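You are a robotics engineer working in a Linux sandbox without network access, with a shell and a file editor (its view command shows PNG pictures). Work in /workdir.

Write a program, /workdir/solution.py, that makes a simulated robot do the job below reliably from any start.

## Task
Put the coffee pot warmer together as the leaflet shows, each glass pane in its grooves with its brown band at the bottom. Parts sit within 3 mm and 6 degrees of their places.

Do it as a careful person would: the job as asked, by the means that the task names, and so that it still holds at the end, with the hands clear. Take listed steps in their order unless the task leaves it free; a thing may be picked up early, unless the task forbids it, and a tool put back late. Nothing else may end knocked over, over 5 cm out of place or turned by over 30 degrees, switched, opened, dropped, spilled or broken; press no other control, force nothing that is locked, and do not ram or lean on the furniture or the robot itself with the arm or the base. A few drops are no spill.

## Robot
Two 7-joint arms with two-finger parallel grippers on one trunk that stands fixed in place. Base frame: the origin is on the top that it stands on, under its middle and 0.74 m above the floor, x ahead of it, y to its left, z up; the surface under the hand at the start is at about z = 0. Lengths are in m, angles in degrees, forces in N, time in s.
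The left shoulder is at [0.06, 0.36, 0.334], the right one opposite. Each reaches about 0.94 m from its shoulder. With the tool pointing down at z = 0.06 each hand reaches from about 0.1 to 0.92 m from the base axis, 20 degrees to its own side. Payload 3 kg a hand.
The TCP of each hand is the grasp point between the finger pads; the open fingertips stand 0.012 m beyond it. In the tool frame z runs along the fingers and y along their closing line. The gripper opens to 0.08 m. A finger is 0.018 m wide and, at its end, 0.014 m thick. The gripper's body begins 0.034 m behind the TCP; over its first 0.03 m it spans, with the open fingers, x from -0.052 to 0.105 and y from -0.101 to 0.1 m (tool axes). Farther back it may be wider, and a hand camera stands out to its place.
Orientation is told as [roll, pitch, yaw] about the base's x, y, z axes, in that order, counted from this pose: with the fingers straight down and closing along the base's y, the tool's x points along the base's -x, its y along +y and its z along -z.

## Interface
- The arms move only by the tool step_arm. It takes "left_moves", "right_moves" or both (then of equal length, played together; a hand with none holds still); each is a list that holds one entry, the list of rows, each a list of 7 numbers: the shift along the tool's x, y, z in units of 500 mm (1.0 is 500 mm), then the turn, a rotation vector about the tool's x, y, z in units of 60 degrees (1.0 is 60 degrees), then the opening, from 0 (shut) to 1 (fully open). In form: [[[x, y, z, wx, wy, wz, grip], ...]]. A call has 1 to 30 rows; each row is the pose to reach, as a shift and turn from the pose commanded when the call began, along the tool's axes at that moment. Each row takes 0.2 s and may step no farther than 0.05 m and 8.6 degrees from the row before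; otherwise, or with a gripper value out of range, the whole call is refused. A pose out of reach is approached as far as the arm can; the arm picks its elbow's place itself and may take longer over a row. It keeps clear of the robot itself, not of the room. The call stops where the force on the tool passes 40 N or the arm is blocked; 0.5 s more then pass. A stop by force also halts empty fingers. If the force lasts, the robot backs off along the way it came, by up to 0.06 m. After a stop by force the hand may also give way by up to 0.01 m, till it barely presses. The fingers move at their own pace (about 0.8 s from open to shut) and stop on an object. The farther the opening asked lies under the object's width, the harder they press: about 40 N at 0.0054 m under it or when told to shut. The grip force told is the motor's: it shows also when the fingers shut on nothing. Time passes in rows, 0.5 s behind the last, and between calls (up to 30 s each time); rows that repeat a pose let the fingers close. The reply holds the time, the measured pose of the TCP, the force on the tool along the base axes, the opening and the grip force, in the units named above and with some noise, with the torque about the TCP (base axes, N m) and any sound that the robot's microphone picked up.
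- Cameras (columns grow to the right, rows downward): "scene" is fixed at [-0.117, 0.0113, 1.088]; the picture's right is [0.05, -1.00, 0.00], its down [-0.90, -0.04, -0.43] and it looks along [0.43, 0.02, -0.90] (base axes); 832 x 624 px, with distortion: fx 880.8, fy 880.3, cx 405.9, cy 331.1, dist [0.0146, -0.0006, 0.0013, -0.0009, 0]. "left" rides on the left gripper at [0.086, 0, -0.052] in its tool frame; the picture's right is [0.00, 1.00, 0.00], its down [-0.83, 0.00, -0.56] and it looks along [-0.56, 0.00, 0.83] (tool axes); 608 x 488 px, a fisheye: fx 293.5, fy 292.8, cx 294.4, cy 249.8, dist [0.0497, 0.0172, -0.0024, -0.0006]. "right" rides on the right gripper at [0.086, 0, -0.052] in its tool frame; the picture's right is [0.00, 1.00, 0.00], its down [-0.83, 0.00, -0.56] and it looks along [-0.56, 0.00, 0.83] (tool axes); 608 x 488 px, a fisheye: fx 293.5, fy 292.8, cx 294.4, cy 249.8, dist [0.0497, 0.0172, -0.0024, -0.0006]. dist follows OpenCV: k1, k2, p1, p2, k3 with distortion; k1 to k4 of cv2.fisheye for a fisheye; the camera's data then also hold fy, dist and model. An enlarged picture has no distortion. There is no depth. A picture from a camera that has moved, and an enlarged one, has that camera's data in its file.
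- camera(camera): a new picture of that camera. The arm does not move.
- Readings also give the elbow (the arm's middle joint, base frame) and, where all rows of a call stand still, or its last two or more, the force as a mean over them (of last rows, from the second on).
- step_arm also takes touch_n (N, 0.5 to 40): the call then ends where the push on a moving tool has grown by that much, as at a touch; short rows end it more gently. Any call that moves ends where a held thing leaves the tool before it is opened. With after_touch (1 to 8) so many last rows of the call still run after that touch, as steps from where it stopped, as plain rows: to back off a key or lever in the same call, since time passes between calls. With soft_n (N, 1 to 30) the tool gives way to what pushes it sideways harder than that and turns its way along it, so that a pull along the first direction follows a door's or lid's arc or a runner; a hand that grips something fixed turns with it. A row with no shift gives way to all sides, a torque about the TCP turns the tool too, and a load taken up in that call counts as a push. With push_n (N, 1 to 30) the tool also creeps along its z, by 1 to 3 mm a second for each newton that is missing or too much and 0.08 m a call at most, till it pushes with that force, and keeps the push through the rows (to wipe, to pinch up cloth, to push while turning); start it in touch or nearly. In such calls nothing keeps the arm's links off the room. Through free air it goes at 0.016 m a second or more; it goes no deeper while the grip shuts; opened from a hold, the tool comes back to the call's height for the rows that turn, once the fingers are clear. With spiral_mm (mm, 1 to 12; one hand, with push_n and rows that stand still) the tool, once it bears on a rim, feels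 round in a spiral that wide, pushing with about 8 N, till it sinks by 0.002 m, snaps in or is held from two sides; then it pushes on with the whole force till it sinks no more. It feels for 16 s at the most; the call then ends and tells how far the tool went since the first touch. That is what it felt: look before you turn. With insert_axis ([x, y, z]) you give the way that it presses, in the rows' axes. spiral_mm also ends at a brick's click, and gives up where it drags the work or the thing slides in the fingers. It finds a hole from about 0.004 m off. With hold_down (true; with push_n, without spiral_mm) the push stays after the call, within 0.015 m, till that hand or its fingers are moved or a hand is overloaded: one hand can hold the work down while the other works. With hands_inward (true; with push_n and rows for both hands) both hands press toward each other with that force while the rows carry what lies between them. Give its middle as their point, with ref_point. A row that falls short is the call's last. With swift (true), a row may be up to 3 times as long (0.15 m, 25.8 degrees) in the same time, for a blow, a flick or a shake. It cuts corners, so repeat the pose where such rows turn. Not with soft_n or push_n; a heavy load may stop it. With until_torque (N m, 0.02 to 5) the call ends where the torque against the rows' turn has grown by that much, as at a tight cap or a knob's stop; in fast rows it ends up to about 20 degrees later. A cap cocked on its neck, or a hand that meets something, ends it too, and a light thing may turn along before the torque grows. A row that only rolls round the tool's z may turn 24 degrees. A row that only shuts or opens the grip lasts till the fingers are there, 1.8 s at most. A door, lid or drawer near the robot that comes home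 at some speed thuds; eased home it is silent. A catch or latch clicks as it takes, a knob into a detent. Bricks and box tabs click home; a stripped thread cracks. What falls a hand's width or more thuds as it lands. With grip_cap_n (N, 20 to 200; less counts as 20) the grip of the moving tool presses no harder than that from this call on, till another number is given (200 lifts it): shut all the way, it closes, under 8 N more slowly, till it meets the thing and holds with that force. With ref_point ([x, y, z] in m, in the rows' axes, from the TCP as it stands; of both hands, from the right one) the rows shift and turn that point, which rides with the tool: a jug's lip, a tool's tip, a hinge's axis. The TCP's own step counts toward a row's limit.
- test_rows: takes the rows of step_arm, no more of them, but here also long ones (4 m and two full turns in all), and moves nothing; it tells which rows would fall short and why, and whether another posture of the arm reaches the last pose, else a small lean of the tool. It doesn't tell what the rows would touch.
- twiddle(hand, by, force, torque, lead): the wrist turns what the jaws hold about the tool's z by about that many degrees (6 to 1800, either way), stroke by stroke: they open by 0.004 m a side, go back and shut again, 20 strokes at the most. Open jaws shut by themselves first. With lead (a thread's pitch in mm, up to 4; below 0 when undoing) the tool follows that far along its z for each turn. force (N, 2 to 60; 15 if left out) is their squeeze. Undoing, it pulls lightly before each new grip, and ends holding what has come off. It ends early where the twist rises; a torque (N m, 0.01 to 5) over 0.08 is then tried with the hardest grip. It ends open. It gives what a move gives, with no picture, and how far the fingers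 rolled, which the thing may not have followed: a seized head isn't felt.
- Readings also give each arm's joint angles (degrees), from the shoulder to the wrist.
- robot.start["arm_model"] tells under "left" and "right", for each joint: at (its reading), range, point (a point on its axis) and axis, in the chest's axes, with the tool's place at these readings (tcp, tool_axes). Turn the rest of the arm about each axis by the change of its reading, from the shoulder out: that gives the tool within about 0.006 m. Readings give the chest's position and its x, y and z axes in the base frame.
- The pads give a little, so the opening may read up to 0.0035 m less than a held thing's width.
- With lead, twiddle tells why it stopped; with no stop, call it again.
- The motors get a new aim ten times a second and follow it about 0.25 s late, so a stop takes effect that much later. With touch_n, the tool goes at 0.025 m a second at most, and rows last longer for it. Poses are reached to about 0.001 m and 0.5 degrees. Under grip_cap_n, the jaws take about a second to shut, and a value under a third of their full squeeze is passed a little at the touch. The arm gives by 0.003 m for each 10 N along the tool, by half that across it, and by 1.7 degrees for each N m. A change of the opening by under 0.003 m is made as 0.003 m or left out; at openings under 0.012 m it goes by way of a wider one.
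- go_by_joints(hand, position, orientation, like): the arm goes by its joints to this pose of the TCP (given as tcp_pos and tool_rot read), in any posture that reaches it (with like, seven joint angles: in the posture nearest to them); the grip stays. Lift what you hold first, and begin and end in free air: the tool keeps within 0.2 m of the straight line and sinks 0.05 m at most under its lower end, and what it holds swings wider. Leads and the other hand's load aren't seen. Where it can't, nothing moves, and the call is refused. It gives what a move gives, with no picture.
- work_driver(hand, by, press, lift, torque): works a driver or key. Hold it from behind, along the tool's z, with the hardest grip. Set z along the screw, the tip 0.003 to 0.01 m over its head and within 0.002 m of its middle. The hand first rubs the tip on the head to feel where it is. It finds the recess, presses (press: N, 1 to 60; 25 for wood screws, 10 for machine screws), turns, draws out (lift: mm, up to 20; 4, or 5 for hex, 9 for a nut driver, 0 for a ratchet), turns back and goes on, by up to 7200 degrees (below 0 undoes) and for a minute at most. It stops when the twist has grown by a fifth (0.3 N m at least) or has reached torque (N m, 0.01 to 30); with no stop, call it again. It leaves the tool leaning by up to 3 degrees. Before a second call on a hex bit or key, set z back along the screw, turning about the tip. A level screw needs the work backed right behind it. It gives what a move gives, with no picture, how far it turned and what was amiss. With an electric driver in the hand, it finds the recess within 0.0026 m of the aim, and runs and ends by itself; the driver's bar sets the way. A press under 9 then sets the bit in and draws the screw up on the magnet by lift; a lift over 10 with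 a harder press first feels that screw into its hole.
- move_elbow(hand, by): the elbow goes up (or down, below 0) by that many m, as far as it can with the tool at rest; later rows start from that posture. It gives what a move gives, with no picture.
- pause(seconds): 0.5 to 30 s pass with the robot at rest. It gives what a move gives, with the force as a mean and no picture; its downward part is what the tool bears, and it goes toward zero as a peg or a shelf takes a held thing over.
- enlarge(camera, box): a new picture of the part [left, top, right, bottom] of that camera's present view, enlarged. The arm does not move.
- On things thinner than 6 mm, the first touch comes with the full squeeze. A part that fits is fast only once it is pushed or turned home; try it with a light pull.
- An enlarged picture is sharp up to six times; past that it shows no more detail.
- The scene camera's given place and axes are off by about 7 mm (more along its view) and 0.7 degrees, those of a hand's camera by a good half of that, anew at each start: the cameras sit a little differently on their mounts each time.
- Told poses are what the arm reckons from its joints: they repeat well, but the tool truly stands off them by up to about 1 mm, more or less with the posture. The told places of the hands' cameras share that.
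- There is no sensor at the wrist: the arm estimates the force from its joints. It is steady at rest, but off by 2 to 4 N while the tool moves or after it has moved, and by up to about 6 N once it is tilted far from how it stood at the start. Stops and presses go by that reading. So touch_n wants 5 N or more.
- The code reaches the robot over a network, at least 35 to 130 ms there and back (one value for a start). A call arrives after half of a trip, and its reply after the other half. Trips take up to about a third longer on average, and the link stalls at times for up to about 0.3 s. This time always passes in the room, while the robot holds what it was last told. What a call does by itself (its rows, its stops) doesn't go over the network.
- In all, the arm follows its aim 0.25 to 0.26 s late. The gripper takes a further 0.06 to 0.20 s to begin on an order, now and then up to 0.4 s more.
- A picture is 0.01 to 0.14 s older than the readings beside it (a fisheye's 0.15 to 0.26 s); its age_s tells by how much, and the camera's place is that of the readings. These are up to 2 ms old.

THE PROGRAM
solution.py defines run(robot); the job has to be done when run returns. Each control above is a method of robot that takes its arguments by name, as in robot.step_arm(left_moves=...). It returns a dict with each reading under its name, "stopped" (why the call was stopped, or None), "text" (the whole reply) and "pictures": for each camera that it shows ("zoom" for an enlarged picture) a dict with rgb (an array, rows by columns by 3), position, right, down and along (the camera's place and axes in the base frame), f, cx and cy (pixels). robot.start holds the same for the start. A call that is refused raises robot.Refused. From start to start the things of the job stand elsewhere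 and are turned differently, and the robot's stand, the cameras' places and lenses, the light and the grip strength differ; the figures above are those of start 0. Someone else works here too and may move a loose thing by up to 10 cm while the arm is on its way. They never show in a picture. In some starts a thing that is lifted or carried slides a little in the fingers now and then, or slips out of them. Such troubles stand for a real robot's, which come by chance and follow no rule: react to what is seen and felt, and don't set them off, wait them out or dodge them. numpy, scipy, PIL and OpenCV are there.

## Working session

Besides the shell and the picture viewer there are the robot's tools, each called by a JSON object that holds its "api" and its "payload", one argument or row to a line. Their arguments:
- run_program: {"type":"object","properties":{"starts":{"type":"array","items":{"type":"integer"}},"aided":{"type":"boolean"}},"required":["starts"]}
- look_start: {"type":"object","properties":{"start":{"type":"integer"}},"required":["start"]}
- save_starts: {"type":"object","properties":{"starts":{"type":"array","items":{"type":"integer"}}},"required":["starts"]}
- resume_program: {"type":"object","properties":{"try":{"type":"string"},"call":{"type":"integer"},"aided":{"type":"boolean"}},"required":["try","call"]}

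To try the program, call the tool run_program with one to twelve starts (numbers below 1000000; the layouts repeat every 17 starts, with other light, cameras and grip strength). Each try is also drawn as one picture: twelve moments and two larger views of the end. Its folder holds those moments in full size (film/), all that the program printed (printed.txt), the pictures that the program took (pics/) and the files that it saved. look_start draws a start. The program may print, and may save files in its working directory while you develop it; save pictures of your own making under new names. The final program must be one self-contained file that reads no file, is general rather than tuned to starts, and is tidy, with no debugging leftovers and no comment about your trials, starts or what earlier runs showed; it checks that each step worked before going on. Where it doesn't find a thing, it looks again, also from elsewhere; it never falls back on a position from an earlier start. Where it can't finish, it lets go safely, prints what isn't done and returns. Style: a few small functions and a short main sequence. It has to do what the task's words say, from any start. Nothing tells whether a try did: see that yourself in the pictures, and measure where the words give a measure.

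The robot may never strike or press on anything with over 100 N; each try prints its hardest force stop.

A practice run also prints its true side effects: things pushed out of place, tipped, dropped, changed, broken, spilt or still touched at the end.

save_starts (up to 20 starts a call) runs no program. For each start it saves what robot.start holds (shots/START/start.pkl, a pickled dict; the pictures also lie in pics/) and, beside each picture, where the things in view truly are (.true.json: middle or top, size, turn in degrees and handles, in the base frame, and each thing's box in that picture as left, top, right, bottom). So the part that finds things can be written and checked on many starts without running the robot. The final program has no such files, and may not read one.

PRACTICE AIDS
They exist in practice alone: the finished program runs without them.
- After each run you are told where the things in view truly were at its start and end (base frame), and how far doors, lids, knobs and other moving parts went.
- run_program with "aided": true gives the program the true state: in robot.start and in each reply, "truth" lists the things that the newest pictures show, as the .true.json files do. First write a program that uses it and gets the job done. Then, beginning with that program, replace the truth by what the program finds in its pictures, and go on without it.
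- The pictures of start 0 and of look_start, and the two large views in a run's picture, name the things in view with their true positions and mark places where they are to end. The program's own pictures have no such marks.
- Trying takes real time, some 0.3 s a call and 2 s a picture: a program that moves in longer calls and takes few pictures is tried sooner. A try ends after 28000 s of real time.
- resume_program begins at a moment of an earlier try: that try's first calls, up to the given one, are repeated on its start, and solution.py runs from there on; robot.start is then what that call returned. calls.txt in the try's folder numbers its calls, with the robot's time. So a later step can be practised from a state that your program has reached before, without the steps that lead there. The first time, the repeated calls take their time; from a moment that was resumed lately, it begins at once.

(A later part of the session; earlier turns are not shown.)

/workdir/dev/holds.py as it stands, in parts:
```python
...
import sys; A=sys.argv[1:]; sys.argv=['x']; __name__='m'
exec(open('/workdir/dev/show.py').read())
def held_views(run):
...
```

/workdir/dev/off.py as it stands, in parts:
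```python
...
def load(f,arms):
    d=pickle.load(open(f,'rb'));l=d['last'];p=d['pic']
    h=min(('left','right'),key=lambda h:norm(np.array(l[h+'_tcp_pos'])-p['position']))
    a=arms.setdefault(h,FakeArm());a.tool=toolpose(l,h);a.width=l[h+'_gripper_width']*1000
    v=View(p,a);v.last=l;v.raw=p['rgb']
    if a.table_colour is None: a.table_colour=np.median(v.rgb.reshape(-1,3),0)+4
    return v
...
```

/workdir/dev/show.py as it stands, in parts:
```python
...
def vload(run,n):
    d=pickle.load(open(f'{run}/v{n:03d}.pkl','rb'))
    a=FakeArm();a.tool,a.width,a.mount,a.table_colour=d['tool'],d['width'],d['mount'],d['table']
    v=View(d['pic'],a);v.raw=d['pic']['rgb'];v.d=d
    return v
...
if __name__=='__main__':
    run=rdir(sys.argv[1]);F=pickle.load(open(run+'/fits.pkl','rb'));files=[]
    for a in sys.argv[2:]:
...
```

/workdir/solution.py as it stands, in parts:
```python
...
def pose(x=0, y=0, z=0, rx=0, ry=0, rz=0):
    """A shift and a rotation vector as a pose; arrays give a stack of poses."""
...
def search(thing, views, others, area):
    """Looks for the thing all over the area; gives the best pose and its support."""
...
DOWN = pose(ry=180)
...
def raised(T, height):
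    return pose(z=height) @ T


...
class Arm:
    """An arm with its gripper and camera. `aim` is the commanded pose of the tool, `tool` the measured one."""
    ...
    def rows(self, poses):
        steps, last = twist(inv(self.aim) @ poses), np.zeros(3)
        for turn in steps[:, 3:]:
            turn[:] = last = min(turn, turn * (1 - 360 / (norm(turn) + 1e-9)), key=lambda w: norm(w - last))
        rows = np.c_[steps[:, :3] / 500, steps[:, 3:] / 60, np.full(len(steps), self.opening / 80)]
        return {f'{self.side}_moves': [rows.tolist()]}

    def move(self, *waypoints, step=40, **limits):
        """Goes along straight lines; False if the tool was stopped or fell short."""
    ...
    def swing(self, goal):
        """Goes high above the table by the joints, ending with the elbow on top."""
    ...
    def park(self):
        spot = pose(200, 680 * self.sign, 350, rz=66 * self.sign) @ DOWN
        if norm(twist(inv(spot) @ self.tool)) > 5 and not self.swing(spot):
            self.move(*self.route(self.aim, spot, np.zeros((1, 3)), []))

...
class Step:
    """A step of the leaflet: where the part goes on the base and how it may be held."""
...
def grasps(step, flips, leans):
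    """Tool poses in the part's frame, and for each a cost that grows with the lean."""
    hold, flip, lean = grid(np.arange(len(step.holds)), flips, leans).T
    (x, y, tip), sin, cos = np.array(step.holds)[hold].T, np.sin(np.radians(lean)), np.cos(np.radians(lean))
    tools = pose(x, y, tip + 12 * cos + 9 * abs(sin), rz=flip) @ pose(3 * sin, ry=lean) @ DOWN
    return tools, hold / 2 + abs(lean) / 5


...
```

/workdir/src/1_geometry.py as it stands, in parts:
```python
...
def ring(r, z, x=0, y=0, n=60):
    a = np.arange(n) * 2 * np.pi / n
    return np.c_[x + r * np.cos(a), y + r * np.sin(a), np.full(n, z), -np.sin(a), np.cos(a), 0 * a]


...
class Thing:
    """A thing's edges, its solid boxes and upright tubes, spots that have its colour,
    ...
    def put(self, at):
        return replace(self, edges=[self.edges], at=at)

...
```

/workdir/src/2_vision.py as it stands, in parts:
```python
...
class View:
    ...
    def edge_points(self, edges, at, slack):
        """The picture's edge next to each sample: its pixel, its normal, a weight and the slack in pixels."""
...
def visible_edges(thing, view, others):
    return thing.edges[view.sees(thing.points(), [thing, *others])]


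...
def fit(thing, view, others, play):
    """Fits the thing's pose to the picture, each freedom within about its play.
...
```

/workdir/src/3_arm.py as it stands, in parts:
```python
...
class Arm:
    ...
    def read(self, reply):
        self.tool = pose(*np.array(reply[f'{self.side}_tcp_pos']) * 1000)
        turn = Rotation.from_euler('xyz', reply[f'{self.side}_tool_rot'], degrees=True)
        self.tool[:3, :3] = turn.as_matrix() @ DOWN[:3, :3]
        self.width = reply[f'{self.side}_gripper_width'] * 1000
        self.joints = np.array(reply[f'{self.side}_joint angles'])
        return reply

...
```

View /workdir/tmp/show.png

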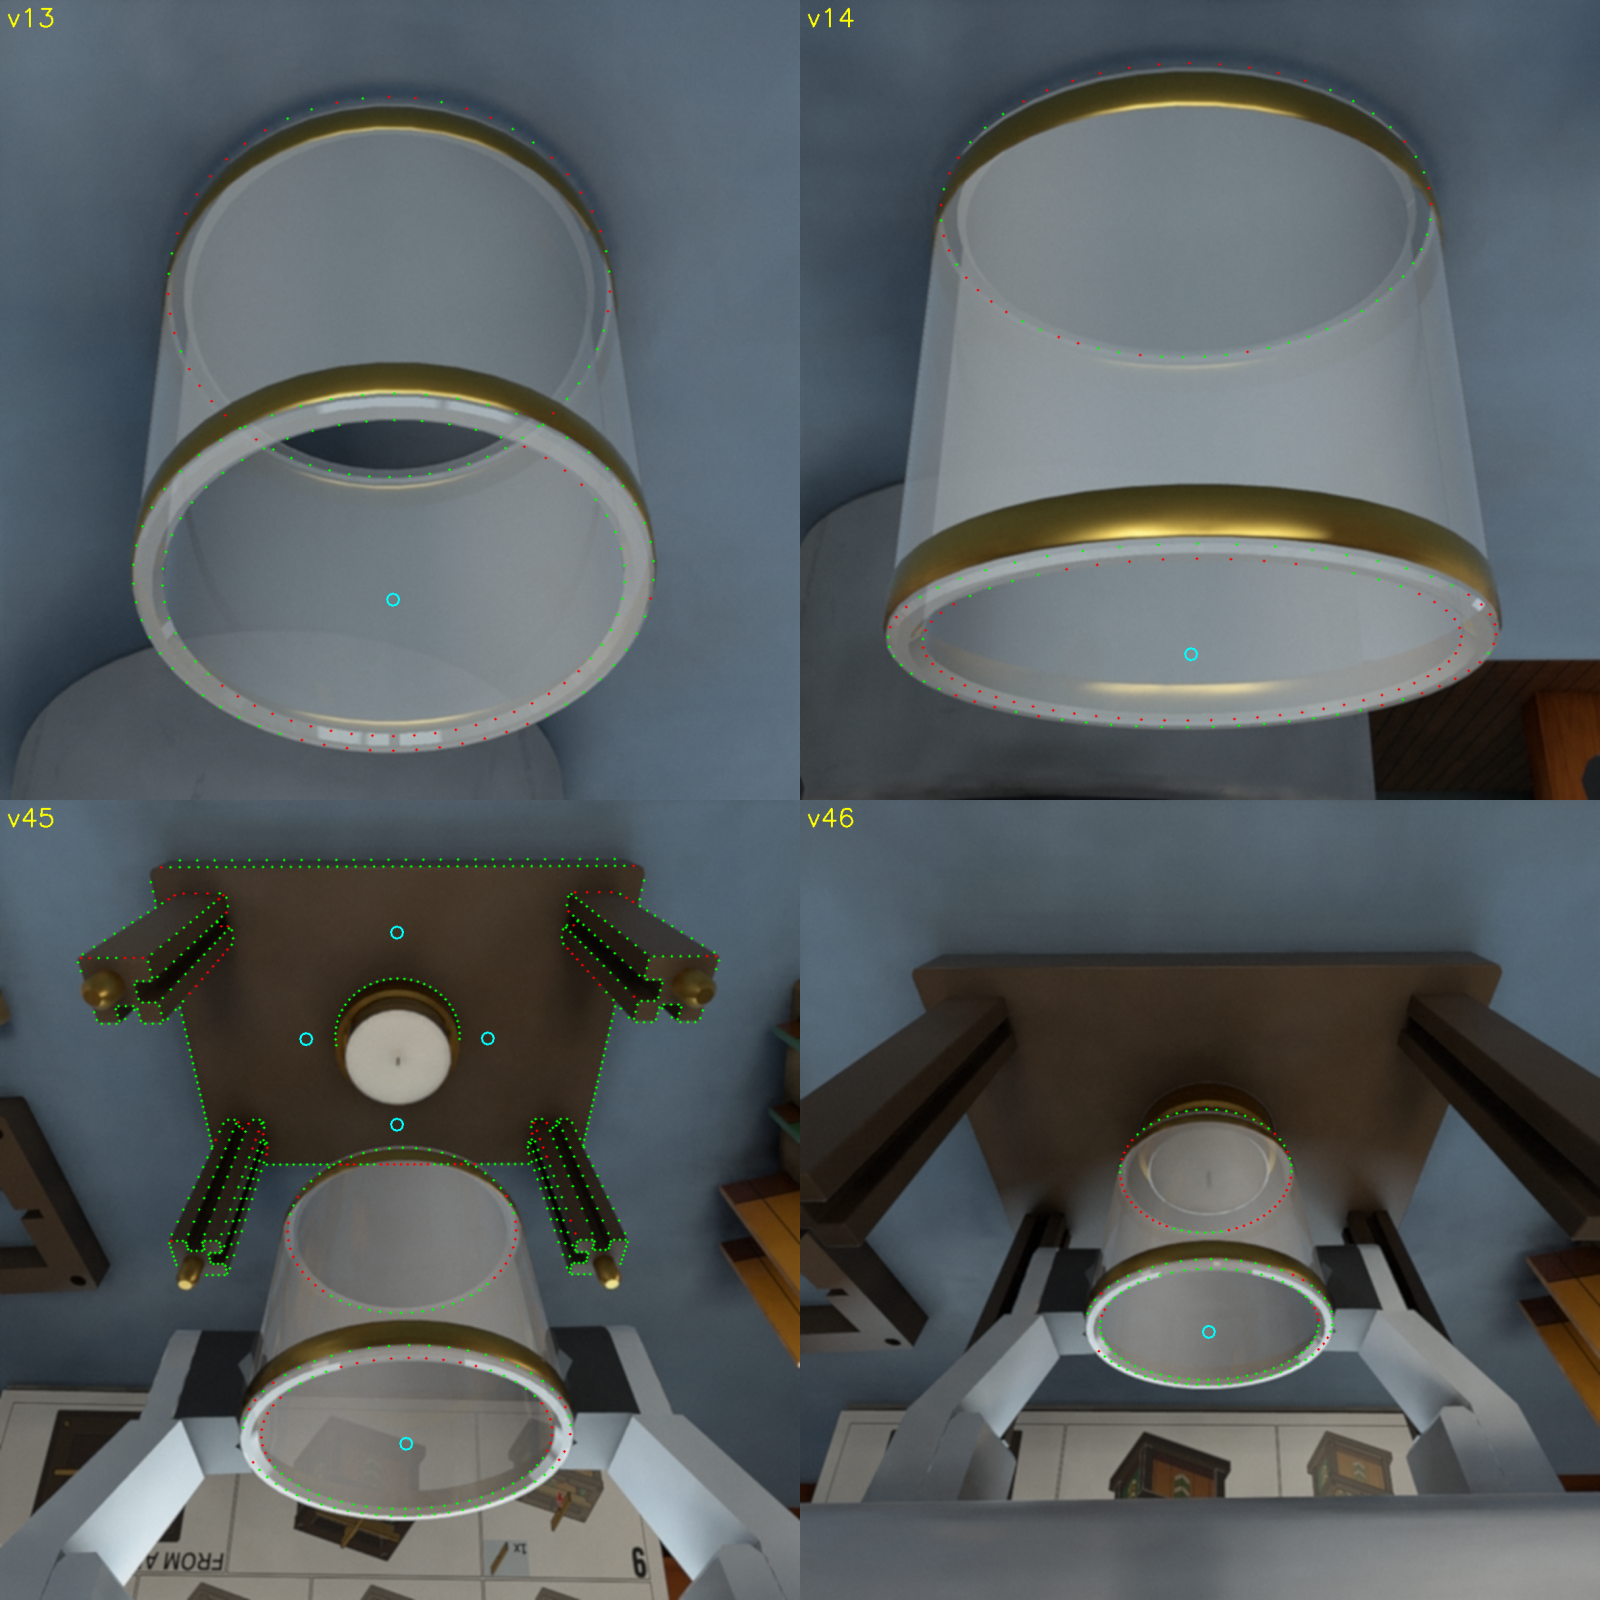

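```bash
cd /workdir && cat src/[1-4]_*.py > solution.py && cat >> solution.py <<'E'
import re
def run(robot):
    L,R=Arm(robot,'left'),Arm(robot,'right')
    for a in (L,R): a.move(raised(a.aim,370-a.aim[2,3]))
    L.park()
    def short(W):
        t=robot.test_rows(**R.rows(np.array(W)))['text']
        m=re.search(r'row (\d+): the arm would meet (the other|the robot|itself)[^;]*; short by ([\d.]+)',t)
        return 'ok' if 'fall short' not in t else f"{m.group(1)}{m.group(2)[4]}{float(m.group(3))*1000:.0f}" if m else 'X'
    def limit(beta,z,yaw):
        ds=np.arange(300,110,-8);u=np.array([np.cos(np.radians(beta)),np.sin(np.radians(beta))])
        W=[pose(400,100,250,rz=45+(yaw-45)/2)@DOWN]+[pose(*(L.shoulder+d*u),z,rz=yaw)@DOWN for d in ds]
        t=robot.test_rows(**R.rows(np.array(W)))['text'];m=re.search(r'fall short: row (\d+)',t)
        return f"{ds[max(int(m.group(1))-3,0)]}{'o' if 'other arm' in t else 'b' if 'body' in t else '?'}" if m else '-'
    for b,r,z in ((66,349,350),(105,400,330)):
        L.swing(pose(*(L.shoulder+r*np.array([np.cos(np.radians(b)),np.sin(np.radians(b))])),z,rz=b)@DOWN)
        R.swing(pose(400,0,250,rz=45)@DOWN)
        print('park',b)
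        for z in (15,69,100,140,185):
            print(' z',z,' | '.join(' '.join(limit(beta,z,beta+d) for d in (90,180,0)) for beta in (0,-25,-50,-75)))
    P=pose(230,280,6,rz=-108)
    for flip in (0,180):
        for x in (0,25):
            out=[]
            for lean in (0,12,24,35,45,-12,-24,-35):
                g=P@grasps(Step('p',pose(),0,4,[(x,0,51)]),(flip,),(lean,))[0][0]
                out.append(short([pose(380,150,140,rz=-108+flip)@DOWN,pose(60,-20,20)@g,raised(g,20),g]))
            print(flip,x,*out)
E
export OMP_NUM_THREADS=1; cat dev/t_plan.py
```

```text
exec(open('/workdir/dev/off.py').read())
class R: pass
def world(s):
    truth=all_truth(s);things=make_things();used=[]
    for n,t in things.items():
        o=next(o for o in truth if KEY[n.rstrip(' 12')] in o['name'] and not any(o['name']==u['name'] and norm(np.subtract(o['centre'],u['centre']))<.01 for u in used));used.append(o)
        t.at=pose(*np.array(o['centre'][:2])*1000,o['foot_top_z'][0]*1000,rz=o['yaw']+(90 if n=='bar stand' else 0))
    things['pane stand']=make_pane_stand([t for n,t in things.items() if 'pane' in n]);return things
if __name__=='__main__':
  for s in map(int,sys.argv[1:]):
    r=R();r.start=pickle.load(open(f'/workdir/shots/{s}/start.pkl','rb'));arms=[Arm(r,'left'),Arm(r,'right')];things=world(s);fix=make_robot();out=[];t0=time.time()
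    for st in STEPS:
        p=things[st.part];oth=fix+[t for t in things.values() if t is not p];goal=things['base'].at@st.goal
        pl=plans(arms,st,p,goal,oth)
        if pl: b=pl[0];lean=np.degrees(np.arccos(-b.grasp[2,2]));out.append(f'{b.arm.side[0]}{b.cost:.0f}'+(f'/{lean:.0f}°' if lean>1 else ''))
        else: out.append(st.part.upper())
        p.at=goal
    print(s,' '.join(out),f'{time.time()-t0:.0f}s',flush=True)
```

{"api": "run_program", "payload": {
  "starts": [6],
  "aided": true
}}

```text
start 6: the program ran to its end; ended at 17 s after 159 calls; force stops 0; side effects: none; picture: runs/014_start6/film.png
truly, at the start (base frame, m): brass candle cup middle [0.292, 0.417, 0.006], turned -54.0 degrees; white tealight middle [0.451, -0.039, 0.008], turned -156.0 degrees; short glass chimney middle [0.478, 0.323, 0.023], turned 179.0 degrees; short green glass pane middle [0.23, 0.28, 0.04], turned -108.0 degrees; short green glass pane middle [0.268, 0.268, 0.04], turned -108.0 degrees; long orange glass pane middle [0.306, 0.256, 0.04], turned -108.0 degrees; long orange glass pane middle [0.344, 0.244, 0.04], turned -108.0 degrees; bronze crown frame middle [0.441, -0.209, 0.008], turned -6.0 degrees; long brass grate bar middle [0.136, 0.16, 0.009], turned 71.0 degrees; short brass grate bar middle [0.453, 0.047, 0.009], turned -49.0 degrees; leaflet middle [0.644, 0.034, 0.133], turned -90.0 degrees; beech pane stand middle [0.287, 0.262, 0.01], turned -108.0 degrees; bronze warmer base middle [0.315, 0.07, 0.047], turned -90.0 degrees
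truly, at the end (base frame, m): brass candle cup middle [0.292, 0.417, 0.006], turned -54.0 degrees; white tealight middle [0.451, -0.039, 0.008], turned -156.0 degrees; short glass chimney middle [0.478, 0.323, 0.023], turned 179.0 degrees; short green glass pane middle [0.23, 0.28, 0.04], turned -108.0 degrees; short green glass pane middle [0.268, 0.268, 0.04], turned -108.0 degrees; long orange glass pane middle [0.306, 0.256, 0.04], turned -108.0 degrees; long orange glass pane middle [0.344, 0.244, 0.04], turned -108.0 degrees; bronze crown frame middle [0.441, -0.209, 0.008], turned -6.0 degrees; long brass grate bar middle [0.136, 0.16, 0.009], turned 71.0 degrees; short brass grate bar middle [0.453, 0.047, 0.009], turned -49.0 degrees; bronze warmer base middle [0.315, 0.07, 0.047], turned -90.0 degrees; leaflet middle [0.644, 0.034, 0.133], turned -90.0 degrees; beech bar stand middle [0.275, -0.12, 0.007], turned -90.0 degrees; beech pane stand middle [0.287, 0.262, 0.01], turned -108.0 degrees
park 66
 z 15 204b 164o 220o | 212b 164o 212b | 212b 156b 212b | 212b 156b 284b
 z 69 236o 228o 252o | 212b 188o 212b | 212b 188o 212b | 212b 156o 300b
 z 100 260o 260o 268o | 212b 196o 204b | 204b 196o 204b | 204b 164o 300b
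 z 140 268o 268o 276o | 196o 196o 196o | 196o 196o 196o | 172o 164o 300?
 z 185 268o 260o 268o | 236o 196o 204o | 228o 196o 196o | 196o 172o 300b
park 105
 z 15 204b 172o 212b | 212b 156b 212b | 212b 156b 212b | 212b 156b 284b
 z 69 212b 196o 212b | 212b 172o 212b | 212b 156b 212b | 212b 156b 300b
 z 100 220o 212o 236o | 204b 180o 204b | 204b 156b 204b | 204b 156b 300b
 z 140 236o 228o 252o | 180o 180o 180o | 172o 156o 172o | 180o 148o 300?
 z 185 236o 220o 244o | 204o 180o 180o | 180o 164o 164o | 172o 172o 300b
0 0 1r13 1r13 1r13 1r13 1r13 1r13 1r13 1r13
0 25 1r13 1r13 1r13 1r13 1r13 1r13 1r13 1r13
180 0 3r18 3o26 3o42 2o10 2o31 3r16 3r14 3r11
180 25 3r13 3r16 3r21 3o63 2o23 3r9 4r19 ok
```

```bash
cd /workdir
export OMP_NUM_THREADS=1; cat > dev/m3.py <<'E'
import sys; sys.argv=['x']; __name__='m'
exec(open('/workdir/dev/show.py').read())
def data(name,runs):
    out=[]
    for run in runs:
        F=pickle.load(open(run+'/fits.pkl','rb'))
        for f in F:
            if f[1]==name and f[5] and f[3][2,3]<5:
                v=vload(run,f[0]);v.arm.mount=f[6];out.append((v,f[3]))
    return out
runs=sorted(glob.glob('/workdir/runs/013_*'))
def opt(name,make,x0,step):
    D=data(name,runs)[:18];print(name,len(D));x=np.array(x0,float)
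    for it in range(4):
        t=make(x);D=[(v,fit(t.put(at),v,[],(2,2,1,.05,.05,.01))[0]) for v,at in D]
        def score(x):
            t=make(x);return np.mean([v.edge_points(e,at,.15)[2].mean() for v,at in D for e in [visible_edges(t.put(at),v,[])]])
        for k in range(len(x)):
            c=[x+np.eye(len(x))[k]*d*step/(1+it) for d in range(-4,5)];x=max(c,key=score)
        print(x,round(score(x),3))
opt('chimney',lambda x:Thing('c',[ring(x[0],z) for z in (x[1],x[2],46-x[2],46-x[1])]+[ring(x[3],46),ring(x[4],46)],tubes=[(23.5,26.3,0,46)]),[26.4,1,5,26,23.5],.25)
opt('tealight',lambda x:Thing('c',[ring(19,x[0]),ring(x[1],x[0]),ring(x[2],0,n=30)],tubes=[(-1,19,0,x[0]-.3)]),[16,18.3,19],.15)
opt('cup',lambda x:Thing('c',[ring(23,12),ring(x[0],12),ring(x[1],x[2]),ring(x[3],0)],tubes=[(19.8,23,0,10.5),(21,23,0,12),(-1,23,0,4)]),[21,19.8,10.8,23],.15)
E
python dev/m3.py
```

```text
chimney 18
[26.4  1.   5.  26.  24.5] 0.6
[26.4   1.    5.   25.88 24.38] 0.707
[26.4   1.08  5.   25.88 24.38] 0.735
[26.4   1.08  5.06 25.88 24.38] 0.738
tealight 18
[16.  18.9 18.4] 0.765
[16.   18.98 18.1 ] 0.851
[16.   18.98 17.9 ] 0.872
[16.   18.98 17.75] 0.875
cup 18
[21.  19.8 10.8 22.7] 0.852
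[20.93 19.88 10.73 22.62] 0.861
[20.98 19.88 10.73 22.68] 0.867
[20.98 19.88 10.76 22.68] 0.871
```

```bash
cd /workdir; ls; wc -l src/*.py dev/*
```

```text
__pycache__
dev
pics
runs
shots
solution.py
src
start0
tmp
  244 src/1_geometry.py
  199 src/2_vision.py
  167 src/3_arm.py
   85 src/4_plan.py
  358 src/5_job.py
    3 dev/brief.sh
    3 dev/build.sh
   89 dev/debug_tail.py
    9 dev/ed.py
   72 dev/geo.py
   23 dev/holds.py
   12 dev/m1.py
   40 dev/m2.py
   23 dev/m3.py
   39 dev/off.py
    9 dev/sheet.py
   27 dev/show.py
   13 dev/t_pane.py
   18 dev/t_plan.py
   21 dev/t_search.py
   67 dev/xlib.py
 1521 total
```

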